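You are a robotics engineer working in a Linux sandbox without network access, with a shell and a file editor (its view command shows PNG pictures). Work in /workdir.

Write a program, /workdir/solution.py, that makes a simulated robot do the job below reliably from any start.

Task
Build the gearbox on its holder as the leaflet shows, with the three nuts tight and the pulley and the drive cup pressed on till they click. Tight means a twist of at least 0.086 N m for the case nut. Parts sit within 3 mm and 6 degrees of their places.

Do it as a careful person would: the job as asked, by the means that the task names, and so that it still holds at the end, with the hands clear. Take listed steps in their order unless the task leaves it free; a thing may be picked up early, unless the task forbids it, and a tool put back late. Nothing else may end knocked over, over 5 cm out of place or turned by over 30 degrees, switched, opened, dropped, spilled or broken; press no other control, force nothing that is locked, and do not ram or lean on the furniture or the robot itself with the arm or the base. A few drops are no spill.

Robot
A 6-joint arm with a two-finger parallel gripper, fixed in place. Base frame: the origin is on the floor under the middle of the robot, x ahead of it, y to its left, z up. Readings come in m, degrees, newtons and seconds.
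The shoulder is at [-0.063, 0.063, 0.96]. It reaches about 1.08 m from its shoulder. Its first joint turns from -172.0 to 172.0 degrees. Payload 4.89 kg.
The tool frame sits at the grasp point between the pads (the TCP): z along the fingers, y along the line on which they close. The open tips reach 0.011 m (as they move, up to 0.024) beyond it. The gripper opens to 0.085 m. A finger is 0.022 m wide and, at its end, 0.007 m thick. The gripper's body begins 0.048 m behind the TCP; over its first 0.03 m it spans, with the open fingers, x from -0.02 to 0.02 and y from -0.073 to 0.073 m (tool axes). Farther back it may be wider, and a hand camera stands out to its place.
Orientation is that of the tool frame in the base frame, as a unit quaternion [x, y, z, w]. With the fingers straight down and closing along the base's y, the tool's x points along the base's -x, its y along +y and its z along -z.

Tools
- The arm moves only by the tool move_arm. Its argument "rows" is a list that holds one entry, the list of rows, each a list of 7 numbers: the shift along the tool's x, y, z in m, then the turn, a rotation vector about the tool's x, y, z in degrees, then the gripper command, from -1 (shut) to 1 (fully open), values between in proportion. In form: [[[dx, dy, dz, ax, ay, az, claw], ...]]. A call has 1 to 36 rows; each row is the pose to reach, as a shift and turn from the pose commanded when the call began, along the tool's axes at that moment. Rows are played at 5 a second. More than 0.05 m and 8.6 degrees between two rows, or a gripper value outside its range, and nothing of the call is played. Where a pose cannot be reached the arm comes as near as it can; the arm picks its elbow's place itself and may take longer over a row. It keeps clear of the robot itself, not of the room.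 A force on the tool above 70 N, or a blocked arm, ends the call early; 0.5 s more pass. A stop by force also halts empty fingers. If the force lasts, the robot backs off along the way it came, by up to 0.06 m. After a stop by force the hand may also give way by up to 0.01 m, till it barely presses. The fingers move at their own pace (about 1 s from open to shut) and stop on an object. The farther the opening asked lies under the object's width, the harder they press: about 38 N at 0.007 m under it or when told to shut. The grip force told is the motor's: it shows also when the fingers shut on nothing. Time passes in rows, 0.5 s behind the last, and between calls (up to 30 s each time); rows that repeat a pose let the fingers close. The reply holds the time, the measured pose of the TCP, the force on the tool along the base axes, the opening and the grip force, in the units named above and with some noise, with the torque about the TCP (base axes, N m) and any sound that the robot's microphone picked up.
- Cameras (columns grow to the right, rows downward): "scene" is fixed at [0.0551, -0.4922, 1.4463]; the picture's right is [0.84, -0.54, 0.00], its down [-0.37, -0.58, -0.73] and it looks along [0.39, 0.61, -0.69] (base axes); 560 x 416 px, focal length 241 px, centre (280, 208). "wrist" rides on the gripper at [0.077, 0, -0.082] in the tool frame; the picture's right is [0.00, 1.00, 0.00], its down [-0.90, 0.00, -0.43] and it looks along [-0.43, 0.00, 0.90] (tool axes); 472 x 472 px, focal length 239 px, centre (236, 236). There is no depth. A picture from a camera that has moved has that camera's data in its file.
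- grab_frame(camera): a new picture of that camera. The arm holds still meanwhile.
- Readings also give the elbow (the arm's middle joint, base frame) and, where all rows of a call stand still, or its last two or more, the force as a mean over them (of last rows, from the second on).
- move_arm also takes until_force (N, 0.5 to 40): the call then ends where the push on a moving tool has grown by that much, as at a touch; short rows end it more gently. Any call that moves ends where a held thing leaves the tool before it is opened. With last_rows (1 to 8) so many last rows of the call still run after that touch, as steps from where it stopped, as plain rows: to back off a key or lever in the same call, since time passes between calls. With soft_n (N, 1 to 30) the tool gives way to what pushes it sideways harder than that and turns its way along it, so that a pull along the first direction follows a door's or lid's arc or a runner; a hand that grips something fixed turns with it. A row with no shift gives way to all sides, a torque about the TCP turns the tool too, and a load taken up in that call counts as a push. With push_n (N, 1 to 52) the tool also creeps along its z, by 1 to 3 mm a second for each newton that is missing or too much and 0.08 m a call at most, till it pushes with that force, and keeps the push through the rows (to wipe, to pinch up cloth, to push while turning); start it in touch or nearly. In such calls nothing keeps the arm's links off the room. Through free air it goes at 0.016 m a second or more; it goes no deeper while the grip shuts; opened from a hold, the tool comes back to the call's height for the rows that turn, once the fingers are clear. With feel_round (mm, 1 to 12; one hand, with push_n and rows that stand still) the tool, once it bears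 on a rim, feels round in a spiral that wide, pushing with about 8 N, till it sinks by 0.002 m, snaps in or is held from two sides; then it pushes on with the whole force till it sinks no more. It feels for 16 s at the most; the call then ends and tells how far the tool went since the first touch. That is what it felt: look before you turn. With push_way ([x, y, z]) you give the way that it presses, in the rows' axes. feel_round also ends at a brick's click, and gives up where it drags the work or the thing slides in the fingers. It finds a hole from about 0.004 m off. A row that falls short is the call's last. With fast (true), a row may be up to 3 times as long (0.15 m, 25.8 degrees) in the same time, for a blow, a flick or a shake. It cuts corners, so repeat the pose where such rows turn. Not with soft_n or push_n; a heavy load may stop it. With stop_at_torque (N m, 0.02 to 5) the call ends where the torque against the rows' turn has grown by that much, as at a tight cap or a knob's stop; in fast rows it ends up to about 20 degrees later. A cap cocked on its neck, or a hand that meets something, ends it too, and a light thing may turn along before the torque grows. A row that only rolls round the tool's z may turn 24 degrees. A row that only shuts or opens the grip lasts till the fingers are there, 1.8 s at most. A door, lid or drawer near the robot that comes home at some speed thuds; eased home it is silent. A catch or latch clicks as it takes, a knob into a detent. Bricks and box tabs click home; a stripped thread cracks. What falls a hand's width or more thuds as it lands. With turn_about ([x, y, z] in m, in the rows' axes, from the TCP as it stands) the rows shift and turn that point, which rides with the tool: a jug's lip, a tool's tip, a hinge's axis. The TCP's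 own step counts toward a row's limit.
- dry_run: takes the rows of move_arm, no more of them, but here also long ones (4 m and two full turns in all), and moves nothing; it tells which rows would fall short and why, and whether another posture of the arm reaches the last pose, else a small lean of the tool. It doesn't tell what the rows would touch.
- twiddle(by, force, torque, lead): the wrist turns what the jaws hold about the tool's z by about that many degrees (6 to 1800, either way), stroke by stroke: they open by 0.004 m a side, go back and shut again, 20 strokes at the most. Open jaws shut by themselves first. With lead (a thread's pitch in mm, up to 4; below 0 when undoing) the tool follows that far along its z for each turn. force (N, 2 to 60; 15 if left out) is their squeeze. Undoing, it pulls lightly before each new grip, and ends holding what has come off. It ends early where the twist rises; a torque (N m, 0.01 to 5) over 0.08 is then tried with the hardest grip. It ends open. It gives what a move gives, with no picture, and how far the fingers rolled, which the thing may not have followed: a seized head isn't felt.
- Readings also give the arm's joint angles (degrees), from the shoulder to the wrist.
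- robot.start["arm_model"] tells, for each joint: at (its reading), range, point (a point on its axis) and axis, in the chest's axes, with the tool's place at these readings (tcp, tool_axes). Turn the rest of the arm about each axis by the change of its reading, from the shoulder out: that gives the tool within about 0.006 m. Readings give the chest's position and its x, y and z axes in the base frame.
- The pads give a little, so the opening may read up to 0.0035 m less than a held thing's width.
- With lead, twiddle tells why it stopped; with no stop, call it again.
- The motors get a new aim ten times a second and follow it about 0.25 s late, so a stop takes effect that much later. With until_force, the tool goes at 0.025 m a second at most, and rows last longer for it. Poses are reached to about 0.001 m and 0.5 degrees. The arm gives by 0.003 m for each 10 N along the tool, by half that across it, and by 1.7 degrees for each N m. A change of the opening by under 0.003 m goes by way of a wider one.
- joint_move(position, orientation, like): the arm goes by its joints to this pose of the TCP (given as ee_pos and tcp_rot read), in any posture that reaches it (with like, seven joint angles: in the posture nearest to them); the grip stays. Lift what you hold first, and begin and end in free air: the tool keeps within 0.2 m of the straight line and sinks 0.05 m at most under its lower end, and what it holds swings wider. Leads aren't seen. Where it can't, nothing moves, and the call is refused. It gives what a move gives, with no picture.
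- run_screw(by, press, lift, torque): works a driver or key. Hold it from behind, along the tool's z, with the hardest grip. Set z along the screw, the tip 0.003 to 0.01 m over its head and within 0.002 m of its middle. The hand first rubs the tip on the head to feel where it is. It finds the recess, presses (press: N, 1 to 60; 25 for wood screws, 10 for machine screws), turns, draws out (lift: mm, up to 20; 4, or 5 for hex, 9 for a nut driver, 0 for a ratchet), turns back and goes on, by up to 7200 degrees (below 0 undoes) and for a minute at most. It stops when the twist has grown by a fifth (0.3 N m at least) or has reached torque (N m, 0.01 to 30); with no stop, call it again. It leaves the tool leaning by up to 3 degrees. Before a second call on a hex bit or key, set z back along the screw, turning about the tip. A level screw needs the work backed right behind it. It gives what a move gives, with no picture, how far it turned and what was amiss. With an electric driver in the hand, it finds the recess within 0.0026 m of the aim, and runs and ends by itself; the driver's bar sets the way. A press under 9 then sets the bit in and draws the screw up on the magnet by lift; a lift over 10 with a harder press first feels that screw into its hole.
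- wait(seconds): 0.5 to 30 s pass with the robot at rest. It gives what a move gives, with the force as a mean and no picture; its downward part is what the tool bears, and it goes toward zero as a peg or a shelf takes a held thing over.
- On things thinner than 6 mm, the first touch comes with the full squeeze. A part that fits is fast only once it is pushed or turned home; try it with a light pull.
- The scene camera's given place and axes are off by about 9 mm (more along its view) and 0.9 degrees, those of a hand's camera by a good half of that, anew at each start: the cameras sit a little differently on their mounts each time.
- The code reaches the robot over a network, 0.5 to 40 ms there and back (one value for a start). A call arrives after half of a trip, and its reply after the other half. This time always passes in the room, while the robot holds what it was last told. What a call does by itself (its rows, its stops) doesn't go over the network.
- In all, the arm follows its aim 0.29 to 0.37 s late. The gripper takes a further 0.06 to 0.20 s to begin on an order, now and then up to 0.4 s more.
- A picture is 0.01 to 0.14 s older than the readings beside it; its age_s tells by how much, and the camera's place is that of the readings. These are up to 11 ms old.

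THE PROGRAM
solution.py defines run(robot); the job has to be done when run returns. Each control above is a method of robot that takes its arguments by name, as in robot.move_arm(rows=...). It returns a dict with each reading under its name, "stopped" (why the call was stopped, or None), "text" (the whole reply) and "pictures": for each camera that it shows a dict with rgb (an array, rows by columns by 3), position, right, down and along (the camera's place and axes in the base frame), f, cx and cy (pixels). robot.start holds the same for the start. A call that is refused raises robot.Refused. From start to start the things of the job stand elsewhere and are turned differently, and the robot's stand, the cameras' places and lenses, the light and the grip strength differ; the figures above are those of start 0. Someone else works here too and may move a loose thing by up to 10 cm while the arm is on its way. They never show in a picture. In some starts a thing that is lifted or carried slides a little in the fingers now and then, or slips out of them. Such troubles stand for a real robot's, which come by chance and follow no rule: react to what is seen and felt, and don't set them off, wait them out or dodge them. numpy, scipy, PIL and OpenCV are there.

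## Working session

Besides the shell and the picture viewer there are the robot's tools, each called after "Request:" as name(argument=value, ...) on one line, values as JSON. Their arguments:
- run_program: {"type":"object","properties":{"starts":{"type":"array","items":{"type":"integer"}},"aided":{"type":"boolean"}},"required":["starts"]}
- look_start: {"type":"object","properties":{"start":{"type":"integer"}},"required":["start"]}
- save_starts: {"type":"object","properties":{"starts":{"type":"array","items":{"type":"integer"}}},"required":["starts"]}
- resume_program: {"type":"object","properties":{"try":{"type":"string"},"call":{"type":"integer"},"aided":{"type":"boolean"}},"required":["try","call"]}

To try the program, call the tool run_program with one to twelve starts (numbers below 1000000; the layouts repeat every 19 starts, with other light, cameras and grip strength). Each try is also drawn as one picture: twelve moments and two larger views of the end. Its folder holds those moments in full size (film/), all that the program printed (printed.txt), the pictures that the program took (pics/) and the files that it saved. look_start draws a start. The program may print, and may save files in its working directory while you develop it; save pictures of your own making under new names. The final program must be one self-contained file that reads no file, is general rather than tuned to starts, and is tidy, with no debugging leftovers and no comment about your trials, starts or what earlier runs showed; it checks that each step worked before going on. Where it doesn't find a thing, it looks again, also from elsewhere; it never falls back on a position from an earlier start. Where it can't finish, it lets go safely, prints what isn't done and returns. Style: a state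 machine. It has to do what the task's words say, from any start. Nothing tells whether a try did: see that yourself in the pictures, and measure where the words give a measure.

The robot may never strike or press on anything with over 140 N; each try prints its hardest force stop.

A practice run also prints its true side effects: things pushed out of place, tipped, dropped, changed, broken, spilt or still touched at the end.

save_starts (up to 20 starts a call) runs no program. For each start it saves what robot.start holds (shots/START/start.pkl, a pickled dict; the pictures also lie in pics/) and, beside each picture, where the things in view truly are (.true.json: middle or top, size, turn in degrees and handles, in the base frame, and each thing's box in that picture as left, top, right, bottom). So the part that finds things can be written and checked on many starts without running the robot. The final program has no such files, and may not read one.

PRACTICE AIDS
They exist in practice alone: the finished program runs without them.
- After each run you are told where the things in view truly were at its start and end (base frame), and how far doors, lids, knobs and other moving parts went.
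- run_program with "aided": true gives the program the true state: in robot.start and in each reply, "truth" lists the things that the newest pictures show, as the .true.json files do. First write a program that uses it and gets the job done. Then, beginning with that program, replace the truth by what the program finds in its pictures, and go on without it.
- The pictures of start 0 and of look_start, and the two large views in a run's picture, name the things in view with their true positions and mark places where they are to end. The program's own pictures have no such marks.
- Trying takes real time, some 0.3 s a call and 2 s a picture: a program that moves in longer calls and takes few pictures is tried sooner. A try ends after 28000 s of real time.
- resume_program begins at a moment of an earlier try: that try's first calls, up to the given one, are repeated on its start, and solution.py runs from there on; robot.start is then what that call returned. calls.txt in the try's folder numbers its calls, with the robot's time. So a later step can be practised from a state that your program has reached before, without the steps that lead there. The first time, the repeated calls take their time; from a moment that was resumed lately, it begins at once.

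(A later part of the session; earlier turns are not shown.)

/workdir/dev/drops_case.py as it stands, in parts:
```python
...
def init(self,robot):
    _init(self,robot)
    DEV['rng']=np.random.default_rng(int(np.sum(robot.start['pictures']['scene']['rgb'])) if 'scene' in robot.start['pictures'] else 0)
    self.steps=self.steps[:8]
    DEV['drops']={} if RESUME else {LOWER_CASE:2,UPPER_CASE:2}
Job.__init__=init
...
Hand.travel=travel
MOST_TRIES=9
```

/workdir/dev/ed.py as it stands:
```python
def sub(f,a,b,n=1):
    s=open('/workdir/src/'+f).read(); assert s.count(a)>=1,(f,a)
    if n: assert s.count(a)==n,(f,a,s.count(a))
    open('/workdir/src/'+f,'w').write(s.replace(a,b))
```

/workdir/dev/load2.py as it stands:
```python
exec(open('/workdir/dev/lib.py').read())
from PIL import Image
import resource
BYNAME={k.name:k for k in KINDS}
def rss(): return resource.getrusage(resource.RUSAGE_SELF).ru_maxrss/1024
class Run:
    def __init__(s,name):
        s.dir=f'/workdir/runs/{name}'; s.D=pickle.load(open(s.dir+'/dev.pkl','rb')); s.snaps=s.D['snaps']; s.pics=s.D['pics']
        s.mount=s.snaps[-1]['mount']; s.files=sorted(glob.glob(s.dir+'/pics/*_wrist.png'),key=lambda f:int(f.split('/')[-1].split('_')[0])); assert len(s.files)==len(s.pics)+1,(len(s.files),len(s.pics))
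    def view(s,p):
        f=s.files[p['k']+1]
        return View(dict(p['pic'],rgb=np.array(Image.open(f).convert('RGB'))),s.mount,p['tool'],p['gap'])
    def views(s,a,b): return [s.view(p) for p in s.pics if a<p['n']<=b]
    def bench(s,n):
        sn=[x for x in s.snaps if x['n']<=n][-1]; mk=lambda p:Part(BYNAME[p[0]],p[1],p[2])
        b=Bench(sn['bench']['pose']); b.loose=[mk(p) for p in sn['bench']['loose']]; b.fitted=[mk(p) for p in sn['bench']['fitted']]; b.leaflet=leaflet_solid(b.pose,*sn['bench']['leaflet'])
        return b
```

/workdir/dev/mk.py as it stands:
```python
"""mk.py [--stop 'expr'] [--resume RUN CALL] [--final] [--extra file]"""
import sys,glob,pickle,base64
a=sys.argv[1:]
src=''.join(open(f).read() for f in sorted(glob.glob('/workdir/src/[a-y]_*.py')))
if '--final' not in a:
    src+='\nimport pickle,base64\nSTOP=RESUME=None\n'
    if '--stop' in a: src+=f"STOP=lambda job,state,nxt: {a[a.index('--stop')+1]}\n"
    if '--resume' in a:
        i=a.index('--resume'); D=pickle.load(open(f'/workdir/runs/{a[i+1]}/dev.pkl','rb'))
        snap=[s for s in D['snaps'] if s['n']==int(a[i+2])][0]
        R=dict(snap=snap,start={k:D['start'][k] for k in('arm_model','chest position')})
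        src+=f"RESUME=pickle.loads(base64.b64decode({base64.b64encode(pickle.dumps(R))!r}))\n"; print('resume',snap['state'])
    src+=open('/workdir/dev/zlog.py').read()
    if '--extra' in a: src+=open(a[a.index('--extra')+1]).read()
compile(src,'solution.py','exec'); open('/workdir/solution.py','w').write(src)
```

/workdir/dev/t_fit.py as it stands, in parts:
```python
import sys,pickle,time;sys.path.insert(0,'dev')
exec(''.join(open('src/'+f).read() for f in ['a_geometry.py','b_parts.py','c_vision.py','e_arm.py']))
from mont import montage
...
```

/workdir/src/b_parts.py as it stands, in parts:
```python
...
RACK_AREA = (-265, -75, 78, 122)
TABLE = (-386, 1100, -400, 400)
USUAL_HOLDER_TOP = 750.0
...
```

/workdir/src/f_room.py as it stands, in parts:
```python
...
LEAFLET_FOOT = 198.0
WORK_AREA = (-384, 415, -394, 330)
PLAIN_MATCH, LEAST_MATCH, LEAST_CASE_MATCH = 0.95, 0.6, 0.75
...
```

```bash
cd /workdir; cat > /tmp/e4.py <<'EOF'
exec(open('/workdir/dev/ed.py').read())
sub('b_parts.py','TABLE = (-386, 1100, -400, 400)','TABLE = (-390, 1100, -384, 400)')
sub('f_room.py','WORK_AREA = (-384, 415, -394, 330)','WORK_AREA = (-384, 415, -380, 330)')
EOF
python /tmp/e4.py; python dev/mk.py --final; L=$(ls -d runs/02[1-4]_* | xargs -n1 basename); A=$(echo "$L" | awk 'NR%2==0'); B=$(echo "$L" | awk 'NR%2==1'); (OMP_NUM_THREADS=1 python dev/t_survey.py $A > /tmp/sa.txt 2>&1 &) ; (OMP_NUM_THREADS=1 python dev/t_survey.py $B > /tmp/sb.txt 2>&1 &); sleep 570; cat /tmp/sa.txt /tmp/sb.txt | cut -c1-300
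```

```text
021_start77 16 missing []  115s
021_start82 16 missing []  147s
021_start84 17 missing [] small bearing [ 50. 212.  -1.] lean 79 like 0.61 e 195.1 99s
021_start87 16 missing [] HOLDER differential gear [ 44. -10.  23.] lean 0 like 0.86 e 1.0 99s
021_start76 16 missing []  173s
021_start80 16 missing []  109s
021_start83 16 missing []  96s
021_start86 16 missing []  75s
021_start88 16 missing []  93s
```

```bash
cd /workdir; cat dev/zlog.py; cat dev/verify.py; sleep 500
```

```text
# ================= dev logging (not part of the final program)
import pickle, time, traceback, base64, re
np.set_printoptions(suppress=True, precision=1, linewidth=200)
NAMES={'lower gear case':LOWER_CASE,'upper gear case':UPPER_CASE,'large ball bearing':LARGE_BEARING,'small ball bearing':SMALL_BEARING,'differential gear':DIFFERENTIAL,'idler gear':IDLER,'top shaft':TOP_SHAFT,'large bearing carrier':LARGE_CARRIER,'small bearing carrier':SMALL_CARRIER,'case nut':NUT,'belt pulley':PULLEY,'drive cup':DRIVE_CUP}
BYNAME={k.name:k for k in KINDS}
DEV=dict(n=0,pics=[],truth=[],snaps=[],calls=[],state='',job=None)
LOGF=open('dev.txt','w')
def dlog(*a):
    print(*a,file=LOGF,flush=True)
_print=print
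def print(*a,**k):
    _print(*a,**k)
    if 'file' not in k: dlog('PRINT',*a)
class Spy:
    def __init__(s,robot): s.r=robot; s.start=robot.start; s.Refused=robot.Refused
    def __getattr__(s,name):
        f=getattr(s.r,name)
        def g(**k):
            DEV['n']+=1; o=f(**k)
            if o.get('truth'): DEV['truth']=o['truth']
            if name!='grab_frame':
                opts={a:b for a,b in k.items() if a!='rows'}
                heard=re.findall(r'heard[^\n]*',o.get('text',''))
                DEV['calls'].append((DEV['n'],name,opts,len(k['rows'][0]) if 'rows' in k else 0,{a:o.get(a) for a in('time','ee_pos','tcp_rot','force','ft_torque','gripper_width','grasp_force','stopped','text')}))
                j=DEV['job']
                if (o.get('stopped') or heard or 'push_n' in opts or opts.get('stop_at_torque',0)>.07) and j and j.bench is not None:
                    p=apply(inverse(j.bench.case),np.multiply(o['ee_pos'],1000))
                    dlog(f"    #{DEV['n']} {opts} tcp {p} F {np.array(o['force'])} Tz {o['ft_torque'][2]} w {1000*o['gripper_width']:.1f} {str(o.get('stopped'))[:150]} {heard or ''}")
            return o
        return g
def true_of(kind,near):
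    c=[t for t in DEV['truth'] if NAMES.get(t['name']) is kind]
    return min(c,key=lambda t:np.linalg.norm(np.multiply(t['centre'],1000)-near),default=None)
def err(kind,pose,frame=None):
    m=apply(pose,kind.shape.middle); t=true_of(kind,m)
    if not t: return 'no truth'
    e=m-np.multiply(t['centre'],1000)
    if frame is not None: e=e@frame[:3,:3]
    return f"err {e} tilt {t.get('tilt')}"+('' if kind.is_round else f" yaw {wrap(heading(pose[:3,0])-t['yaw']):.1f}")
def pp(part): return (part.kind.name,part.pose,part.likeness)
def snapshot(job,state):
    h=job.hand; b=h.bench
    return dict(n=DEV['n'],state=state.name,mount=h.mount,lens=h.lens,aim=h.aim,gap=h.gap,kind=h.kind and h.kind.name,held=h.held,
        bench=b and dict(pose=b.pose,loose=[pp(p) for p in b.loose],fitted=[pp(p) for p in b.fitted],leaflet=(b.leaflet.shape.low[2],b.leaflet.shape.high[2])),
        steps=[STEPS.index(s) for s in job.steps],part=job.part and pp(job.part),band=h.band and tuple(vars(h.band).values()),grasp=job.grasp and (tuple(vars(job.grasp.band).values()),job.grasp.closing,job.grasp.pitch,job.grasp.tips,job.grasp.cover,job.grasp.play),
        plain={k:v for k,v in vars(job).items() if isinstance(v,(int,float,bool,np.ndarray,type(None))) and k not in('part','grasp')},
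        hplain={k:v for k,v in vars(h).items() if isinstance(v,(int,float,bool,np.ndarray,type(None))) and k not in('kind','bench','band')})
def restore(job,s):
    h=job.hand; h.aim,h.gap=s['aim'],s['gap']; vars(h).update(s['hplain']); h.kind=BYNAME.get(s['kind'])
    mk=lambda p:Part(BYNAME[p[0]],p[1],p[2])
    if s['bench']:
        b=h.bench=Bench(s['bench']['pose']); b.loose=[mk(p) for p in s['bench']['loose']]; b.fitted=[mk(p) for p in s['bench']['fitted']]; b.leaflet=leaflet_solid(b.pose,*s['bench']['leaflet'])
    job.steps=[STEPS[i] for i in s['steps']]; vars(job).update(s['plain'])
    if s['part']: job.part=next((p for p in h.bench.loose if np.allclose(p.pose,s['part'][1])),mk(s['part']))
    if s['grasp']: job.grasp=Grasp(Band(*s['grasp'][0]),*s['grasp'][1:])
    h.band=s['band'] and Band(*s['band'])
    DEV['n']=s['n']
_look=Hand.look
def look(self):
    o=self.robot.grab_frame(camera='wrist'); pic=dict(o['pictures']['wrist'])
    class R: grab_frame=staticmethod(lambda camera:o)
    r,self.robot=self.robot,R
    try: v=_look(self)
    finally: self.robot=r
    pic.pop('rgb'); DEV['pics'].append(dict(n=DEV['n'],state=DEV['state'],pic=pic,tool=self.pose,gap=self.width,truth=o.get('truth'),kind=self.kind and self.kind.name,held=self.held,k=len(DEV['pics'])))
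    return v
Hand.look=look
def wrap_method(cls,name,after):
    f=getattr(cls,name)
    def g(self,*a,**k):
        r=f(self,*a,**k); after(self,r,*a); return r
    setattr(cls,name,g)
def dump():
    pickle.dump({k:DEV[k] for k in('pics','snaps','calls')}|dict(start={k:v for k,v in DEV['job'].robot.start.items() if k!='pictures'}),open('dev.pkl','wb'))
def wrap_state(st):
    name=st.name.lower(); f=getattr(Job,name)
    def g(self):
        DEV['state']=name; DEV['snaps'].append(snapshot(self,st)); t=time.process_time()
        dlog(f"#{DEV['n']} t={self.hand.reading['time']:.0f} {st.name} {self.step if self.steps else ''} tries {self.tries}"+(f" [{self.part.kind.name} {self.bench.local(self.part.middle)} lean {self.part.lean:.0f} w{self.grasp.band.width} p{self.grasp.pitch} c{self.grasp.cover or 0:.1f} play {self.grasp.play:.0f} aside {self.aside}]" if name=='pick' else ''))
        try: r=f(self)
        finally:
            if time.process_time()-t>8: dlog(f'    cpu {time.process_time()-t:.0f}')
        if name in('survey','look_around'):
            odd=[]
            for p in self.bench.loose:
                t=true_of(p.kind,p.middle); e=np.linalg.norm(np.multiply(t['centre'],1000)-p.middle) if t else 99
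                if (p.kind is self.step.kind or p.lean>3 or p.likeness<.85 or 2<e<12): odd.append(f"{p.kind.name} {self.bench.local(p.middle).round()} lean {p.lean:.0f}/{t and t['tilt']} like {p.likeness:.2f} e {e:.1f}")
            dlog(f'    {len(self.bench.loose)} loose: '+'; '.join(odd)+f' missing {[k.name for k in self.bench.missing()]}')
            tr={}
            for q in DEV['pics'][-20:]:
                if q['n']>DEV['snaps'][-1]['n']:
                    for t in q['truth'] or []:
                        if NAMES.get(t['name']) is self.step.kind: tr[tuple(self.bench.local(np.multiply(t['centre'],1000)).round())]=t['tilt']
            dlog('    TRUE',[(np.array(a),b) for a,b in tr.items()])
        if len(DEV['snaps'])%6==0: dump()
        if STOP and STOP(self,st,r): return State.END
        return r
    setattr(Job,name,g)
for st in State:
    if st is not State.END: wrap_state(st)
wrap_method(Bench,'refit',lambda b,r,part,views:dlog(f"    refit moved {r.middle-part.middle} like {r.likeness:.2f} lean {r.lean:.1f} {err(r.kind,r.pose)}"))
wrap_method(Hand,'pick',lambda h,r,*a:dlog(f"    gripped w {h.width:.1f}"))
wrap_method(Hand,'look_at_held',lambda h,r:h.kind and dlog(f"    held {apply(h.held,[h.band.x,0,0])} axis {100*h.held[:3,2]} w {h.width:.1f} {err(h.kind,h.pose@h.held,h.pose)}"))
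wrap_method(Hand,'feel',lambda h,r,*a:dlog(f'    felt {r:.1f}'))
def run(robot):
    if RESUME: robot.start.update(RESUME['start'])
    job=DEV['job']=Job(Spy(robot))
    try:
        if RESUME:
            restore(job,RESUME['snap']); job.run(State[RESUME['snap']['state']])
        else: job.run()
    except Exception:
        print(traceback.format_exc()[-1500:])
    finally:
        dlog('calls',DEV['n'],'time',job.hand.reading['time'],'cpu',time.process_time()); dump()
import sys,pickle,re,numpy as np
for name in sys.argv[1:]:
    D=pickle.load(open(name+'/dev.pkl','rb')); S=D['snaps']; out=[]; sounds=[]
    for s,e in zip(S,S[1:]):
        C=[c for c in D['calls'] if s['n']<c[0]<=e['n']]
        if s['state']=='TIGHTEN':
            o=[]
            for n,nm,opts,rows,r in C:
                if 'stop_at_torque' in opts and (r['stopped'] or opts['stop_at_torque']>.07):
                    m=re.search(r'[\d.]+ N m',r['stopped'] or '')
                    o.append(f"{opts['stop_at_torque']}:{'STOP' if r['stopped'] else 'ran'}{abs(r['ft_torque'][2]):.2f}")
            out.append(f"nut[{len(C)//2} {' '.join(o)} g{C[-3][4]['grasp_force']:.0f}]")
        for n,nm,opts,rows,r in C:
            for h in re.findall(r'heard[^\n]*',r['text'] or ''): sounds.append(f"{s['state'][:3]}{s['steps'][0] if s['steps'] else ''}:{h[6:40]}")
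    print(name[-8:],*out); print('      ',sounds)
```

```bash
cd /workdir; sed -e 's/self.steps=self.steps\[:8\]/self.steps=self.steps[:1]/' -e 's/{LOWER_CASE:2,UPPER_CASE:2}/{LOWER_CASE:3}/' -e 's/^MOST_TRIES=9/MOST_TRIES=16/' dev/drops_case.py > dev/drops_lower.py; sleep 560; cat /tmp/sa.txt /tmp/sb.txt | wc -l
```

```text
34
```

```bash
sleep 570; cat /tmp/sa.txt /tmp/sb.txt | wc -l
```

```text
48
```

```bash
for i in $(seq 56); do pgrep -f t_survey.py >/dev/null || break; sleep 10; done; cat /tmp/sa.txt /tmp/sb.txt | sort | grep -v "16 missing \[\]  *[0-9]*s" | cut -c1-260; cat /tmp/sa.txt /tmp/sb.txt | wc -l
```

```text
021_start84 17 missing [] small bearing [ 50. 212.  -1.] lean 79 like 0.61 e 195.1 99s
021_start87 16 missing [] HOLDER differential gear [ 44. -10.  23.] lean 0 like 0.86 e 1.0 99s
022_start100 16 missing [] HOLDER differential gear [-42. -40.  23.] lean 0 like 0.72 e 0.5; HOLDER top shaft [28. -4. 22.] lean 0 like 0.69 e 0.6; small bearing [-35. -53.   0.] lean 96 like 0.73 e 7.8 95s
022_start113 16 missing [] HOLDER idler gear [-10. -19.  14.] lean 90 like 0.75 e 1.4 95s
023_start119 16 missing [] HOLDER differential gear [-43. -40.  23.] lean 0 like 0.80 e 0.9; HOLDER top shaft [28. -3. 22.] lean 0 like 0.79 e 0.9; small bearing [-40. -53.  -5.] lean 0 like 0.68 e 0.2 97s
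023_start125 16 missing [] HOLDER differential gear [ 44. -10.  23.] lean 0 like 0.84 e 1.0 100s
023_start130 16 missing [] differential gear [-97. -50.  14.] lean 29 like 0.71 e 0.7 99s
023_start132 16 missing [] HOLDER idler gear [34.  6. 16.] lean 0 like 0.60 e 0.9; top shaft [-99. 177.  15.] lean 0 like 0.70 e 1.3 86s
023_start138 16 missing [] HOLDER differential gear [-42. -40.  22.] lean 0 like 0.81 e 0.8; HOLDER top shaft [28. -3. 23.] lean 0 like 0.82 e 0.7; small bearing [-35. -51.   0.] lean 91 like 0.63 e 7.6 94s
023_start151 16 missing [] HOLDER idler gear [34.  6. 16.] lean 0 like 0.60 e 0.8; top shaft [-99. 177.  15.] lean 0 like 0.71 e 1.0 86s
024_start155 16 missing [] top shaft [-28.  99.  15.] lean 0 like 0.69 e 0.9 91s
024_start169 16 missing [] top shaft [122. -58.  15.] lean 0 like 0.72 e 0.9 106s
48
```

```bash
cd /workdir; cp -r src /tmp/src_v7; python dev/mk.py --extra dev/drops_lower.py; tail -5 solution.py
```

```text
        first=max(0,k-20); self.play(poses[:first]); w=self.band.width+10
        rows=poses[first:k+3]; rows+=rows[-1:]*4; self.call(rows,[0]*(k-first)+[w]*3+[0]*4); self.grip(0); dlog('    still held')
    return _travel(self,goal,gap)
Hand.travel=travel
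MOST_TRIES=16
```

Request:
run_program(starts=[171,172,174,176,177,178,179,181,183,184,186,188], aided=true)

```text
start 171: the program ran to its end; ended at 538 s after 247 calls; force stops 0; side effects: none; picture: runs/025_start171/film.png
truly, at the start (base frame, m): lower gear case middle [0.551, 0.576, 0.762], turned -7.0 degrees; upper gear case middle [0.454, 0.082, 0.752], turned 157.0 degrees; large ball bearing middle [0.419, 0.307, 0.743], turned 112.0 degrees; differential gear middle [0.727, 0.533, 0.765], turned 99.0 degrees; large bearing carrier middle [0.504, 0.327, 0.748], turned -11.0 degrees; small ball bearing middle [0.586, 0.498, 0.745], turned -140.0 degrees; idler gear middle [0.612, 0.2, 0.758], turned -97.0 degrees; top shaft middle [0.7, 0.33, 0.765], turned 70.0 degrees; small bearing carrier middle [0.485, 0.189, 0.748], turned -20.0 degrees; case nut middle [0.58, 0.447, 0.75], turned 145.0 degrees; belt pulley middle [0.592, 0.11, 0.748], turned 20.0 degrees; drive cup middle [0.695, 0.084, 0.755], turned 40.0 degrees; pod plate middle [0.482, 0.77, 0.755], turned -90.0 degrees
truly, at the end (base frame, m): lower gear case middle [0.583, 0.304, 0.77], turned -90.0 degrees; upper gear case middle [0.454, 0.082, 0.752], turned 157.0 degrees; large ball bearing middle [0.419, 0.307, 0.743], turned 112.0 degrees; differential gear middle [0.727, 0.533, 0.765], turned 99.0 degrees; large bearing carrier middle [0.504, 0.327, 0.748], turned -11.0 degrees; idler gear middle [0.612, 0.2, 0.758], turned -97.0 degrees; small bearing carrier middle [0.585, 0.032, 0.748], turned -143.0 degrees; small ball bearing middle [0.665, 0.289, 0.745], turned -96.0 degrees; top shaft middle [0.7, 0.33, 0.765], turned 70.0 degrees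; small bearing carrier middle [0.485, 0.189, 0.748], turned -20.0 degrees; case nut middle [0.58, 0.447, 0.75], turned 145.0 degrees; belt pulley middle [0.592, 0.11, 0.748], turned 20.0 degrees; drive cup middle [0.695, 0.084, 0.755], turned 40.0 degrees; leaflet middle [0.895, 0.303, 0.873], turned -90.0 degrees
insert: the lower case slipped out of the fingers
check: the lower case does not sit in its place
insert: the lower case slipped out of the fingers
insert: the lower case slipped out of the fingers
check: the lower case does not sit in its place
The gearbox is built.

start 172: the program ran to its end; ended at 557 s after 260 calls; force stops 0; side effects: none; picture: runs/025_start172/film.png
truly, at the start (base frame, m): lower gear case middle [0.497, 0.528, 0.762], turned -5.0 degrees; upper gear case middle [0.6, 0.009, 0.753], turned 171.0 degrees; large ball bearing middle [0.677, 0.2, 0.745], turned 100.0 degrees; differential gear middle [0.661, 0.277, 0.765], turned 98.0 degrees; large bearing carrier middle [0.369, 0.335, 0.746], turned -156.0 degrees; idler gear middle [0.669, 0.118, 0.758], turned 78.0 degrees; small bearing carrier middle [0.734, 0.365, 0.748], turned -23.0 degrees; top shaft middle [0.506, 0.319, 0.765], turned 179.0 degrees; small bearing carrier middle [0.726, 0.265, 0.748], turned 53.0 degrees; case nut middle [0.529, 0.175, 0.75], turned -87.0 degrees; case nut middle [0.722, 0.144, 0.75], turned -153.0 degrees; case nut middle [0.722, 0.306, 0.75], turned 167.0 degrees; belt pulley middle [0.446, 0.29, 0.746], turned 101.0 degrees; drive cup middle [0.607, 0.151, 0.755], turned -105.0 degrees; stripped gear middle [0.598, -0.145, 0.759], turned -90.0 degrees; foam wheel middle [0.583, -0.31, 0.826], turned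 -90.0 degrees
truly, at the end (base frame, m): lower gear case middle [0.583, 0.304, 0.77], turned -90.0 degrees; upper gear case middle [0.6, 0.009, 0.753], turned 171.0 degrees; large ball bearing middle [0.677, 0.2, 0.745], turned 100.0 degrees; differential gear middle [0.661, 0.277, 0.765], turned 98.0 degrees; large bearing carrier middle [0.369, 0.335, 0.746], turned -156.0 degrees; small ball bearing middle [0.728, 0.502, 0.745], turned 105.0 degrees; idler gear middle [0.669, 0.118, 0.758], turned 78.0 degrees; small bearing carrier middle [0.734, 0.365, 0.748], turned -23.0 degrees; small ball bearing middle [0.601, 0.5, 0.745], turned 137.0 degrees; top shaft middle [0.479, 0.297, 0.749], turned 110.0 degrees; small bearing carrier middle [0.726, 0.265, 0.748], turned 53.0 degrees; case nut middle [0.529, 0.175, 0.75], turned -87.0 degrees; case nut middle [0.722, 0.144, 0.75], turned -153.0 degrees; case nut middle [0.722, 0.306, 0.75], turned 167.0 degrees; belt pulley middle [0.446, 0.29, 0.746], turned 101.0 degrees; drive cup middle [0.607, 0.151, 0.755], turned -105.0 degrees
insert: the lower case slipped out of the fingers
check: the lower case does not sit in its place
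insert: the lower case slipped out of the fingers
check: the lower case does not sit in its place
insert: the lower case slipped out of the fingers
The gearbox is built.

start 174: the program ran to its end; ended at 553 s after 252 calls; force stops 0; side effects: none; picture: runs/025_start174/film.png
truly, at the start (base frame, m): lower gear case middle [0.604, 0.583, 0.762], turned 47.0 degrees; upper gear case middle [0.723, 0.235, 0.753], turned 75.0 degrees; large ball bearing middle [0.625, 0.243, 0.745], turned -41.0 degrees; differential gear middle [0.842, 0.647, 0.765], turned 76.0 degrees; large bearing carrier middle [0.836, 0.478, 0.748], turned 158.0 degrees; small ball bearing middle [0.608, 0.385, 0.745], turned -146.0 degrees; idler gear middle [0.831, 0.274, 0.758], turned 139.0 degrees; small bearing carrier middle [0.771, 0.335, 0.748], turned -114.0 degrees; small ball bearing middle [0.7, 0.549, 0.745], turned 161.0 degrees; top shaft middle [0.782, 0.387, 0.765], turned -80.0 degrees; small bearing carrier middle [0.785, 0.116, 0.748], turned 53.0 degrees; case nut middle [0.507, 0.403, 0.748], turned 119.0 degrees; case nut middle [0.854, 0.589, 0.75], turned 15.0 degrees; case nut middle [0.632, 0.194, 0.75], turned 162.0 degrees; belt pulley middle [0.541, 0.346, 0.746], turned -14.0 degrees; drive cup middle [0.807, 0.211, 0.755], turned -139.0 degrees
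truly, at the end (base frame, m): lower gear case middle [0.683, 0.354, 0.77], turned -90.0 degrees; upper gear case middle [0.723, 0.235, 0.753], turned 75.0 degrees; large ball bearing middle [0.625, 0.243, 0.745], turned -41.0 degrees; differential gear middle [0.842, 0.647, 0.765], turned 76.0 degrees; large bearing carrier middle [0.836, 0.478, 0.748], turned 158.0 degrees; small ball bearing middle [0.598, 0.385, 0.745], turned -153.0 degrees; idler gear middle [0.831, 0.274, 0.758], turned 139.0 degrees; small bearing carrier middle [0.771, 0.335, 0.748], turned -114.0 degrees; small ball bearing middle [0.7, 0.549, 0.745], turned 161.0 degrees; top shaft middle [0.782, 0.387, 0.765], turned -80.0 degrees; small bearing carrier middle [0.785, 0.116, 0.748], turned 53.0 degrees; case nut middle [0.507, 0.403, 0.748], turned 119.0 degrees; case nut middle [0.854, 0.589, 0.75], turned 15.0 degrees; case nut middle [0.632, 0.194, 0.75], turned 162.0 degrees; belt pulley middle [0.541, 0.346, 0.746], turned -14.0 degrees; drive cup middle [0.807, 0.211, 0.755], turned -139.0 degrees
insert: the lower case slipped out of the fingers
insert: the lower case slipped out of the fingers
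check: the lower case does not sit in its place
insert: the lower case slipped out of the fingers
The gearbox is built.

start 176: the program ran to its end; ended at 703 s after 340 calls; force stops 0; side effects: none; picture: runs/025_start176/film.png
truly, at the start (base frame, m): lower gear case middle [0.55, 0.498, 0.762], turned 94.0 degrees; upper gear case middle [0.447, 0.198, 0.752], turned -138.0 degrees; large ball bearing middle [0.698, 0.325, 0.745], turned 42.0 degrees; differential gear middle [0.543, 0.352, 0.773], turned 47.0 degrees; large bearing carrier middle [0.417, 0.098, 0.746], turned -61.0 degrees; idler gear middle [0.398, 0.475, 0.756], turned 117.0 degrees; small bearing carrier middle [0.578, 0.146, 0.748], turned 125.0 degrees; small ball bearing middle [0.53, 0.35, 0.745], turned 73.0 degrees; top shaft middle [0.579, 0.282, 0.773], turned 45.0 degrees; small bearing carrier middle [0.646, 0.188, 0.748], turned -100.0 degrees; case nut middle [0.637, 0.112, 0.75], turned 109.0 degrees; belt pulley middle [0.693, 0.247, 0.748], turned 88.0 degrees; drive cup middle [0.513, 0.105, 0.755], turned -13.0 degrees; stripped gear middle [0.598, -0.145, 0.759], turned -90.0 degrees; foam wheel middle [0.583, -0.31, 0.826], turned -90.0 degrees; new gear middle [0.583, -0.31, 0.796], turned -90.0 degrees
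truly, at the end (base frame, m): lower gear case middle [0.583, 0.304, 0.77], turned -90.0 degrees; upper gear case middle [0.447, 0.198, 0.752], turned -138.0 degrees; large ball bearing middle [0.698, 0.325, 0.745], turned 42.0 degrees; differential gear middle [0.433, 0.327, 0.763], turned 45.0 degrees; large bearing carrier middle [0.417, 0.098, 0.746], turned -61.0 degrees; small ball bearing middle [0.365, 0.363, 0.743], turned -134.0 degrees; idler gear middle [0.398, 0.475, 0.756], turned 117.0 degrees; small bearing carrier middle [0.578, 0.146, 0.748], turned 125.0 degrees; small ball bearing middle [0.53, 0.35, 0.745], turned 73.0 degrees; top shaft middle [0.724, 0.171, 0.765], turned 36.0 degrees; small bearing carrier middle [0.646, 0.188, 0.748], turned -100.0 degrees; case nut middle [0.555, 0.412, 0.75], turned -165.0 degrees; case nut middle [0.438, 0.41, 0.748], turned -106.0 degrees; case nut middle [0.637, 0.112, 0.75], turned 109.0 degrees; drive cup middle [0.513, 0.105, 0.755], turned -13.0 degrees; leaflet middle [0.896, 0.318, 0.873], turned -91.0 degrees
insert: the lower case slipped out of the fingers
check: the lower case does not sit in its place
insert: the lower case slipped out of the fingers
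insert: the lower case slipped out of the fingers
check: the lower case does not sit in its place
The gearbox is built.

start 177: the program ran to its end; ended at 448 s after 207 calls; force stops 0; side effects: none; picture: runs/025_start177/film.png
truly, at the start (base frame, m): lower gear case middle [0.458, 0.238, 0.76], turned 11.0 degrees; upper gear case middle [0.686, 0.092, 0.753], turned 148.0 degrees; large ball bearing middle [0.389, 0.424, 0.743], turned -4.0 degrees; differential gear middle [0.57, 0.451, 0.765], turned -177.0 degrees; large bearing carrier middle [0.787, 0.385, 0.748], turned -168.0 degrees; small ball bearing middle [0.728, 0.303, 0.745], turned 33.0 degrees; idler gear middle [0.668, 0.431, 0.758], turned 67.0 degrees; small bearing carrier middle [0.429, 0.066, 0.746], turned -27.0 degrees; small ball bearing middle [0.574, 0.593, 0.745], turned 46.0 degrees; top shaft middle [0.682, 0.499, 0.765], turned 56.0 degrees; small bearing carrier middle [0.564, 0.338, 0.748], turned -33.0 degrees; case nut middle [0.773, 0.229, 0.75], turned 17.0 degrees; case nut middle [0.58, 0.517, 0.75], turned -31.0 degrees; case nut middle [0.811, 0.466, 0.75], turned 68.0 degrees; belt pulley middle [0.49, 0.393, 0.746], turned 15.0 degrees; drive cup middle [0.624, 0.196, 0.755], turned -66.0 degrees
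truly, at the end (base frame, m): lower gear case middle [0.633, 0.304, 0.77], turned -90.0 degrees; upper gear case middle [0.686, 0.092, 0.753], turned 148.0 degrees; large ball bearing middle [0.389, 0.424, 0.743], turned -4.0 degrees; differential gear middle [0.57, 0.451, 0.765], turned -177.0 degrees; large bearing carrier middle [0.787, 0.385, 0.748], turned -168.0 degrees; small ball bearing middle [0.728, 0.303, 0.745], turned 33.0 degrees; idler gear middle [0.668, 0.431, 0.758], turned 67.0 degrees; small bearing carrier middle [0.429, 0.066, 0.746], turned -27.0 degrees; small ball bearing middle [0.574, 0.593, 0.745], turned 46.0 degrees; top shaft middle [0.682, 0.499, 0.765], turned 56.0 degrees; small bearing carrier middle [0.558, 0.342, 0.748], turned -28.0 degrees; case nut middle [0.773, 0.229, 0.75], turned 17.0 degrees; case nut middle [0.58, 0.517, 0.75], turned -31.0 degrees; case nut middle [0.811, 0.466, 0.75], turned 68.0 degrees; belt pulley middle [0.49, 0.393, 0.746], turned 15.0 degrees; drive cup middle [0.624, 0.196, 0.755], turned -66.0 degrees
insert: the lower case slipped out of the fingers
insert: the lower case slipped out of the fingers
check: the lower case does not sit in its place
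insert: the lower case slipped out of the fingers
The gearbox is built.

start 178: the program ran to its end; ended at 525 s after 243 calls; force stops 0; side effects: none; picture: runs/025_start178/film.png
truly, at the start (base frame, m): lower gear case middle [0.556, -0.471, 0.763], turned -136.0 degrees; upper gear case middle [0.214, -0.948, 0.753], turned -143.0 degrees; large ball bearing middle [0.228, -0.741, 0.745], turned -55.0 degrees; differential gear middle [0.442, -0.734, 0.765], turned 153.0 degrees; large bearing carrier middle [0.372, -0.573, 0.748], turned 14.0 degrees; small ball bearing middle [0.302, -0.65, 0.745], turned 24.0 degrees; idler gear middle [0.6, -0.688, 0.758], turned 106.0 degrees; small bearing carrier middle [0.374, -0.783, 0.748], turned 104.0 degrees; small ball bearing middle [0.275, -0.578, 0.743], turned -123.0 degrees; top shaft middle [0.331, -0.601, 0.765], turned 41.0 degrees; small bearing carrier middle [0.209, -0.575, 0.746], turned -114.0 degrees; case nut middle [0.372, -0.411, 0.748], turned -143.0 degrees; case nut middle [0.315, -0.494, 0.748], turned 148.0 degrees; case nut middle [0.446, -0.489, 0.75], turned 56.0 degrees; belt pulley middle [0.339, -0.832, 0.748], turned 172.0 degrees; drive cup middle [0.278, -0.846, 0.755], turned -78.0 degrees
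truly, at the end (base frame, m): lower gear case middle [0.344, -0.693, 0.77], turned -135.0 degrees; upper gear case middle [0.214, -0.948, 0.753], turned -143.0 degrees; large ball bearing middle [0.228, -0.741, 0.745], turned -55.0 degrees; differential gear middle [0.442, -0.734, 0.765], turned 153.0 degrees; large bearing carrier middle [0.372, -0.573, 0.748], turned 14.0 degrees; small ball bearing middle [0.302, -0.65, 0.745], turned 24.0 degrees; idler gear middle [0.6, -0.688, 0.758], turned 106.0 degrees; small bearing carrier middle [0.374, -0.783, 0.748], turned 104.0 degrees; small ball bearing middle [0.275, -0.578, 0.743], turned -123.0 degrees; top shaft middle [0.331, -0.601, 0.765], turned 41.0 degrees; small bearing carrier middle [0.209, -0.575, 0.746], turned -114.0 degrees; case nut middle [0.372, -0.411, 0.748], turned -143.0 degrees; case nut middle [0.315, -0.494, 0.748], turned 148.0 degrees; case nut middle [0.446, -0.489, 0.75], turned 56.0 degrees; belt pulley middle [0.339, -0.832, 0.748], turned 172.0 degrees; drive cup middle [0.278, -0.846, 0.755], turned -78.0 degrees
insert: the lower case slipped out of the fingers
check: the lower case does not sit in its place
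insert: the lower case slipped out of the fingers
insert: the lower case slipped out of the fingers
The gearbox is built.

start 179: the program ran to its end; ended at 466 s after 221 calls; force stops 0; side effects: none; picture: runs/025_start179/film.png
truly, at the start (base frame, m): lower gear case middle [0.455, 0.259, 0.762], turned 91.0 degrees; upper gear case middle [0.564, 0.099, 0.753], turned 169.0 degrees; large ball bearing middle [0.384, 0.481, 0.743], turned -95.0 degrees; differential gear middle [0.348, 0.367, 0.763], turned 114.0 degrees; large bearing carrier middle [0.604, 0.2, 0.748], turned 72.0 degrees; idler gear middle [0.534, 0.464, 0.758], turned 34.0 degrees; small bearing carrier middle [0.353, 0.159, 0.746], turned 137.0 degrees; top shaft middle [0.596, 0.42, 0.765], turned 32.0 degrees; small bearing carrier middle [0.454, 0.434, 0.746], turned -140.0 degrees; case nut middle [0.515, 0.191, 0.75], turned -135.0 degrees; case nut middle [0.657, 0.189, 0.75], turned -14.0 degrees; belt pulley middle [0.716, 0.294, 0.748], turned 39.0 degrees; drive cup middle [0.711, 0.249, 0.755], turned 138.0 degrees; stripped gear middle [0.598, -0.145, 0.759], turned -90.0 degrees; foam wheel middle [0.583, -0.31, 0.826], turned -90.0 degrees; new gear middle [0.583, -0.31, 0.796], turned -90.0 degrees
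truly, at the end (base frame, m): lower gear case middle [0.583, 0.304, 0.77], turned -90.0 degrees; upper gear case middle [0.564, 0.099, 0.753], turned 169.0 degrees; large ball bearing middle [0.384, 0.481, 0.743], turned -95.0 degrees; differential gear middle [0.348, 0.367, 0.763], turned 114.0 degrees; large bearing carrier middle [0.604, 0.2, 0.748], turned 72.0 degrees; small ball bearing middle [0.745, 0.449, 0.745], turned -145.0 degrees; idler gear middle [0.534, 0.464, 0.758], turned 34.0 degrees; small bearing carrier middle [0.353, 0.159, 0.746], turned 137.0 degrees; small ball bearing middle [0.506, 0.386, 0.745], turned -46.0 degrees; top shaft middle [0.596, 0.42, 0.765], turned 32.0 degrees; small bearing carrier middle [0.454, 0.434, 0.746], turned -140.0 degrees; case nut middle [0.515, 0.191, 0.75], turned -135.0 degrees; case nut middle [0.657, 0.189, 0.75], turned -14.0 degrees; case nut middle [0.636, 0.531, 0.75], turned 14.0 degrees; belt pulley middle [0.716, 0.294, 0.748], turned 39.0 degrees; drive cup middle [0.711, 0.249, 0.755], turned 138.0 degrees
insert: the lower case slipped out of the fingers
check: the lower case does not sit in its place
insert: the lower case slipped out of the fingers
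insert: the lower case slipped out of the fingers
The gearbox is built.

start 181: the program ran to its end; ended at 541 s after 235 calls; force stops 0; side effects: none; picture: runs/025_start181/film.png
truly, at the start (base frame, m): lower gear case middle [0.474, 0.512, 0.762], turned 171.0 degrees; upper gear case middle [0.506, 0.169, 0.753], turned 178.0 degrees; large ball bearing middle [0.655, 0.223, 0.745], turned -125.0 degrees; differential gear middle [0.781, 0.685, 0.765], turned -19.0 degrees; large bearing carrier middle [0.744, 0.346, 0.748], turned 135.0 degrees; small ball bearing middle [0.674, 0.637, 0.745], turned -41.0 degrees; idler gear middle [0.458, 0.41, 0.756], turned 42.0 degrees; small bearing carrier middle [0.705, 0.187, 0.748], turned 117.0 degrees; small ball bearing middle [0.602, 0.539, 0.745], turned 56.0 degrees; top shaft middle [0.761, 0.212, 0.765], turned 44.0 degrees; small bearing carrier middle [0.513, 0.416, 0.746], turned 135.0 degrees; case nut middle [0.494, 0.328, 0.748], turned 94.0 degrees; case nut middle [0.798, 0.604, 0.75], turned -140.0 degrees; belt pulley middle [0.724, 0.455, 0.748], turned 156.0 degrees; drive cup middle [0.668, 0.591, 0.755], turned 86.0 degrees
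truly, at the end (base frame, m): lower gear case middle [0.633, 0.404, 0.77], turned -90.0 degrees; upper gear case middle [0.506, 0.169, 0.753], turned 178.0 degrees; large ball bearing middle [0.655, 0.223, 0.745], turned -125.0 degrees; differential gear middle [0.781, 0.685, 0.765], turned -19.0 degrees; small ball bearing middle [0.674, 0.637, 0.745], turned -41.0 degrees; idler gear middle [0.458, 0.41, 0.756], turned 42.0 degrees; small bearing carrier middle [0.705, 0.187, 0.748], turned 117.0 degrees; small ball bearing middle [0.602, 0.539, 0.745], turned 56.0 degrees; top shaft middle [0.761, 0.212, 0.765], turned 44.0 degrees; small bearing carrier middle [0.516, 0.403, 0.747], turned 95.0 degrees; case nut middle [0.494, 0.328, 0.748], turned 94.0 degrees; case nut middle [0.798, 0.604, 0.75], turned -140.0 degrees; belt pulley middle [0.724, 0.455, 0.748], turned 156.0 degrees; drive cup middle [0.668, 0.591, 0.755], turned 86.0 degrees; leaflet middle [0.943, 0.376, 0.873], turned -90.0 degrees
insert: the lower case slipped out of the fingers
insert: the lower case slipped out of the fingers
insert: the lower case slipped out of the fingers
The gearbox is built.

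start 183: the program ran to its end; ended at 592 s after 255 calls; force stops 0; side effects: none; picture: runs/025_start183/film.png
truly, at the start (base frame, m): lower gear case middle [0.543, 0.489, 0.762], turned 141.0 degrees; upper gear case middle [0.391, -0.005, 0.751], turned -36.0 degrees; large ball bearing middle [0.699, 0.506, 0.745], turned 156.0 degrees; differential gear middle [0.751, 0.418, 0.765], turned 106.0 degrees; large bearing carrier middle [0.647, -0.024, 0.748], turned 70.0 degrees; small ball bearing middle [0.403, 0.155, 0.743], turned -64.0 degrees; idler gear middle [0.647, 0.435, 0.758], turned 12.0 degrees; small bearing carrier middle [0.626, -0.101, 0.746], turned -169.0 degrees; small ball bearing middle [0.627, 0.31, 0.745], turned 41.0 degrees; top shaft middle [0.395, 0.369, 0.763], turned -90.0 degrees; case nut middle [0.727, 0.143, 0.75], turned -143.0 degrees; case nut middle [0.529, 0.082, 0.75], turned -4.0 degrees; case nut middle [0.557, 0.386, 0.75], turned -134.0 degrees; belt pulley middle [0.401, 0.249, 0.746], turned 141.0 degrees; drive cup middle [0.672, 0.238, 0.755], turned -59.0 degrees; pod plate middle [0.482, 0.67, 0.755], turned -90.0 degrees
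truly, at the end (base frame, m): lower gear case middle [0.583, 0.204, 0.77], turned -90.0 degrees; upper gear case middle [0.391, -0.005, 0.751], turned -36.0 degrees; differential gear middle [0.751, 0.418, 0.765], turned 106.0 degrees; large bearing carrier middle [0.647, -0.024, 0.748], turned 70.0 degrees; small ball bearing middle [0.403, 0.155, 0.743], turned -64.0 degrees; idler gear middle [0.647, 0.435, 0.758], turned 12.0 degrees; small bearing carrier middle [0.626, -0.101, 0.746], turned -169.0 degrees; small ball bearing middle [0.64, 0.387, 0.745], turned 54.0 degrees; top shaft middle [0.395, 0.369, 0.763], turned -90.0 degrees; small bearing carrier middle [0.647, 0.11, 0.748], turned -28.0 degrees; case nut middle [0.727, 0.143, 0.75], turned -143.0 degrees; case nut middle [0.529, 0.082, 0.75], turned -4.0 degrees; case nut middle [0.557, 0.386, 0.75], turned -134.0 degrees; belt pulley middle [0.401, 0.249, 0.746], turned 141.0 degrees; drive cup middle [0.672, 0.238, 0.755], turned -59.0 degrees; leaflet middle [0.889, 0.201, 0.873], turned -91.0 degrees
insert: the lower case slipped out of the fingers
check: the lower case does not sit in its place
insert: the lower case slipped out of the fingers
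insert: the lower case slipped out of the fingers
check: the lower case does not sit in its place
choose: there is no way to grip the lower case
The gearbox is built.

start 184: the program ran to its end; ended at 872 s after 396 calls; force stops 0; side effects: none; picture: runs/025_start184/film.png
truly, at the start (base frame, m): lower gear case middle [0.641, 0.596, 0.762], turned 74.0 degrees; upper gear case middle [0.662, 0.148, 0.753], turned 149.0 degrees; large ball bearing middle [0.842, 0.517, 0.745], turned 58.0 degrees; differential gear middle [0.827, 0.592, 0.764], turned -30.0 degrees; large bearing carrier middle [0.768, 0.27, 0.748], turned -64.0 degrees; small ball bearing middle [0.613, 0.435, 0.745], turned 105.0 degrees; idler gear middle [0.652, 0.483, 0.758], turned 34.0 degrees; small ball bearing middle [0.841, 0.402, 0.745], turned 155.0 degrees; top shaft middle [0.744, 0.347, 0.765], turned 161.0 degrees; case nut middle [0.774, 0.395, 0.75], turned 168.0 degrees; belt pulley middle [0.716, 0.24, 0.748], turned -12.0 degrees; drive cup middle [0.513, 0.474, 0.753], turned -54.0 degrees
truly, at the end (base frame, m): lower gear case middle [0.683, 0.354, 0.77], turned -90.0 degrees; upper gear case middle [0.662, 0.148, 0.753], turned 149.0 degrees; large ball bearing middle [0.842, 0.517, 0.745], turned 58.0 degrees; differential gear middle [0.827, 0.592, 0.764], turned -30.0 degrees; large bearing carrier middle [0.768, 0.27, 0.748], turned -64.0 degrees; small ball bearing middle [0.613, 0.435, 0.745], turned 105.0 degrees; idler gear middle [0.652, 0.483, 0.758], turned 34.0 degrees; small bearing carrier middle [0.637, 0.241, 0.748], turned 82.0 degrees; small ball bearing middle [0.841, 0.402, 0.745], turned 155.0 degrees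; top shaft middle [0.744, 0.347, 0.765], turned 161.0 degrees; small bearing carrier middle [0.816, 0.192, 0.748], turned 12.0 degrees; case nut middle [0.844, 0.128, 0.75], turned -170.0 degrees; case nut middle [0.774, 0.395, 0.75], turned 168.0 degrees; case nut middle [0.761, 0.209, 0.75], turned 148.0 degrees; belt pulley middle [0.716, 0.24, 0.748], turned -12.0 degrees; drive cup middle [0.513, 0.474, 0.753], turned -54.0 degrees
insert: the lower case slipped out of the fingers
check: the lower case does not sit in its place
insert: the lower case slipped out of the fingers
check: the lower case does not sit in its place
check: the lower case does not sit in its place
insert: the lower case slipped out of the fingers
The gearbox is built.

start 186: the program ran to its end; ended at 507 s after 249 calls; force stops 0; side effects: none; picture: runs/025_start186/film.png
truly, at the start (base frame, m): lower gear case middle [0.617, -0.018, 0.762], turned -160.0 degrees; upper gear case middle [0.865, 0.113, 0.753], turned -136.0 degrees; large ball bearing middle [0.512, 0.191, 0.745], turned 82.0 degrees; differential gear middle [0.723, 0.436, 0.763], turned -157.0 degrees; large bearing carrier middle [0.915, -0.122, 0.748], turned -75.0 degrees; small ball bearing middle [0.538, 0.031, 0.743], turned -36.0 degrees; idler gear middle [0.541, 0.264, 0.758], turned -139.0 degrees; small bearing carrier middle [0.703, 0.176, 0.748], turned 171.0 degrees; small ball bearing middle [0.825, 0.155, 0.745], turned 60.0 degrees; top shaft middle [0.921, -0.033, 0.765], turned 137.0 degrees; small bearing carrier middle [0.941, 0.073, 0.748], turned -84.0 degrees; case nut middle [0.55, 0.326, 0.748], turned 42.0 degrees; case nut middle [0.623, 0.14, 0.75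], turned 38.0 degrees; case nut middle [0.728, -0.149, 0.748], turned 69.0 degrees; belt pulley middle [0.812, -0.077, 0.748], turned 94.0 degrees; drive cup middle [0.87, -0.062, 0.755], turned 10.0 degrees
truly, at the end (base frame, m): lower gear case middle [0.763, 0.061, 0.77], turned -45.0 degrees; upper gear case middle [0.865, 0.113, 0.753], turned -136.0 degrees; large ball bearing middle [0.512, 0.191, 0.745], turned 82.0 degrees; differential gear middle [0.723, 0.436, 0.763], turned -157.0 degrees; large bearing carrier middle [0.915, -0.122, 0.748], turned -75.0 degrees; small ball bearing middle [0.538, 0.031, 0.743], turned -36.0 degrees; idler gear middle [0.541, 0.264, 0.758], turned -139.0 degrees; small bearing carrier middle [0.703, 0.176, 0.748], turned 171.0 degrees; small ball bearing middle [0.825, 0.155, 0.745], turned 60.0 degrees; top shaft middle [0.921, -0.033, 0.765], turned 137.0 degrees; small bearing carrier middle [0.941, 0.073, 0.748], turned -84.0 degrees; case nut middle [0.55, 0.326, 0.748], turned 42.0 degrees; case nut middle [0.623, 0.14, 0.75], turned 38.0 degrees; case nut middle [0.728, -0.149, 0.748], turned 69.0 degrees; belt pulley middle [0.812, -0.077, 0.748], turned 94.0 degrees; drive cup middle [0.87, -0.062, 0.755], turned 10.0 degrees
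insert: the lower case slipped out of the fingers
insert: the lower case slipped out of the fingers
insert: the lower case slipped out of the fingers
check: the lower case does not sit in its place
The gearbox is built.

start 188: the program ran to its end; ended at 584 s after 262 calls; force stops 0; side effects: none; picture: runs/025_start188/film.png
truly, at the start (base frame, m): lower gear case middle [0.641, 0.514, 0.762], turned -112.0 degrees; upper gear case middle [0.768, 0.121, 0.753], turned -13.0 degrees; large ball bearing middle [0.456, 0.399, 0.743], turned -37.0 degrees; differential gear middle [0.668, 0.632, 0.765], turned -119.0 degrees; large bearing carrier middle [0.72, 0.216, 0.748], turned 27.0 degrees; idler gear middle [0.846, 0.218, 0.758], turned 63.0 degrees; small bearing carrier middle [0.654, 0.008, 0.748], turned 115.0 degrees; top shaft middle [0.626, 0.238, 0.765], turned 169.0 degrees; small bearing carrier middle [0.767, 0.358, 0.748], turned -8.0 degrees; case nut middle [0.512, 0.199, 0.748], turned -3.0 degrees; case nut middle [0.518, 0.268, 0.748], turned -83.0 degrees; case nut middle [0.683, 0.151, 0.75], turned 173.0 degrees; belt pulley middle [0.864, 0.534, 0.748], turned 121.0 degrees; stripped gear middle [0.698, -0.095, 0.759], turned -90.0 degrees; foam wheel middle [0.683, -0.26, 0.826], turned -90.0 degrees; new gear middle [0.683, -0.26, 0.796], turned -90.0 degrees
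truly, at the end (base frame, m): lower gear case middle [0.683, 0.354, 0.77], turned -90.0 degrees; upper gear case middle [0.768, 0.121, 0.753], turned -13.0 degrees; large ball bearing middle [0.456, 0.399, 0.743], turned -37.0 degrees; differential gear middle [0.668, 0.632, 0.765], turned -119.0 degrees; large bearing carrier middle [0.72, 0.216, 0.748], turned 27.0 degrees; idler gear middle [0.846, 0.218, 0.758], turned 63.0 degrees; small bearing carrier middle [0.654, 0.008, 0.748], turned 115.0 degrees; small ball bearing middle [0.492, 0.539, 0.743], turned -122.0 degrees; top shaft middle [0.656, 0.23, 0.75], turned -43.0 degrees; small bearing carrier middle [0.767, 0.358, 0.748], turned -8.0 degrees; case nut middle [0.512, 0.199, 0.748], turned -3.0 degrees; case nut middle [0.518, 0.268, 0.748], turned -83.0 degrees; case nut middle [0.683, 0.151, 0.75], turned 173.0 degrees; belt pulley middle [0.864, 0.534, 0.748], turned 121.0 degrees; drive cup middle [0.847, 0.391, 0.755], turned 160.0 degrees; leaflet middle [0.995, 0.404, 0.873], turned -90.0 degrees
insert: the lower case slipped out of the fingers
check: the lower case does not sit in its place
insert: the lower case slipped out of the fingers
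insert: the lower case slipped out of the fingers
The gearbox is built.
```

```bash
cd /workdir; grep -h "PICK" runs/025_*/dev.txt | grep -v "w53.5 p0 c0.0" | cut -c1-170; echo; grep -n -B12 -A8 "no way to grip" runs/025_start183/dev.txt | cut -c1-220
```

```text
#91 t=199 PICK lower case at 0, 0 mm tries 2 [lower case [-51.6  11.8  24. ] lean 11 w4 p10 c18.5 play 14 aside True]
#186 t=407 PICK lower case at 0, 0 mm tries 6 [lower case [-17.3 -42.6  21.9] lean 5 w4 p0 c25.0 play 14 aside True]
#93 t=198 PICK lower case at 0, 0 mm tries 2 [lower case [-37.4 -47.7  19. ] lean 13 w4 p-10 c14.0 play 14 aside True]
#202 t=428 PICK lower case at 0, 0 mm tries 6 [lower case [ 21.8 -66.   16.4] lean 99 w4 p-60 c13.4 play 14 aside True]
#147 t=318 PICK lower case at 0, 0 mm tries 4 [lower case [-10.1 -48.8  19. ] lean 14 w4 p-10 c14.0 play 14 aside True]
#194 t=435 PICK lower case at 0, 0 mm tries 6 [lower case [ 41.2 -74.9  12. ] lean 1 w4 p0 c25.0 play 14 aside True]
#56 t=98 PICK lower case at 0, 0 mm tries 0 [differential gear [-42.1 -40.5  22.5] lean 0 w10 p0 c0.0 play 14 aside True]
#92 t=193 PICK lower case at 0, 0 mm tries 1 [top shaft [28.2 -3.6 22.5] lean 0 w7.0 p0 c0.0 play 14 aside True]
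#124 t=271 PICK lower case at 0, 0 mm tries 2 [lower case [ -69.6 -136.6   10.2] lean 101 w4 p-45 c13.8 play 14 aside True]
#191 t=410 PICK lower case at 0, 0 mm tries 6 [lower case [ -6.3 -64.3  15.8] lean 111 w4 p-90 c18.7 play 14 aside True]
#169 t=353 PICK lower case at 0, 0 mm tries 5 [upper case [ -2.2 -26.7  -1. ] lean 0 w53.5 p10 c6.4 play 14 aside True]
#93 t=190 PICK lower case at 0, 0 mm tries 1 [lower case [ -43.6 -119.6   11.5] lean 100 w4 p-60 c13.4 play 14 aside True]
#185 t=389 PICK lower case at 0, 0 mm tries 5 [lower case [  5.6 -56.6  17.3] lean 11 w4 p-10 c14.0 play 14 aside True]
#149 t=321 PICK lower case at 0, 0 mm tries 4 [lower case [ 85.6 -92.   12. ] lean 99 w4 p-45 c13.8 play 14 aside True]

54-    15 loose: lower case [ -6. -64.  16.] lean 111/112 like 1.06 e 0.9 missing ['small bearing']
55-    TRUE [(array([ -7., -64.,  15.]), 112)]
56-#191 t=410 CHOOSE lower case at 0, 0 mm tries 6
57-#191 t=410 PICK lower case at 0, 0 mm tries 6 [lower case [ -6.3 -64.3  15.8] lean 111 w4 p-90 c18.7 play 14 aside True]
58-    refit moved [-0.5 -0.4  0.1] like 0.76 lean 111.8 err [-1.  -0.6  0.7] tilt 112 yaw -0.4
59-    refit moved [ 0.4  0.5 -0.5] like 0.79 lean 111.9 err [-0.6 -0.2  0.3] tilt 112 yaw 0.2
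60-    gripped w 3.7
61-#204 t=462 SET_ASIDE lower case at 0, 0 mm tries 6
62-    held [-28.5  -0.3  39.6] axis [100.   -0.5   0.4] w 3.7 err [ 0.1 -0.2  0.4] tilt 112 yaw 0.4
63-    #208 {'until_force': 3} tcp [-237.9 -216.6   57.6] F [ 0.3 -0.1  1. ] Tz 0.0 w 3.7 stopped in row 10: the force on the tool changed by as much as was asked; the commanded pose now lies on the row's line, as far al
64-#211 t=480 CHOOSE lower case at 0, 0 mm tries 7
65-    cpu 29
66:PRINT choose: there is no way to grip the lower case
67-#211 t=480 LOOK_AROUND lower case at 0, 0 mm tries 8
68-    cpu 12
69-    15 loose: lower case [-266. -200.   11.] lean 0/0 like 1.12 e 0.8; top shaft [-160. -187.   13.] lean 0/None like 0.84 e 99.0 missing ['small bearing']
70-    TRUE [(array([-267., -200.,   10.]), 0)]
71-#221 t=523 CHOOSE lower case at 0, 0 mm tries 8
72-#221 t=523 PICK lower case at 0, 0 mm tries 8 [lower case [-266.1 -200.3   10.6] lean 0 w53.5 p0 c0.0 play 14 aside False]
73-    refit moved [0.2 0.1 0. ] like 1.09 lean 1.1 err [ 0.2 -0.5  0.5] tilt 0 yaw -0.2
74-    refit moved [-0.2 -0.  -0.2] like 1.10 lean 0.9 err [ 0.1 -0.5  0.3] tilt 0 yaw -0.2
```

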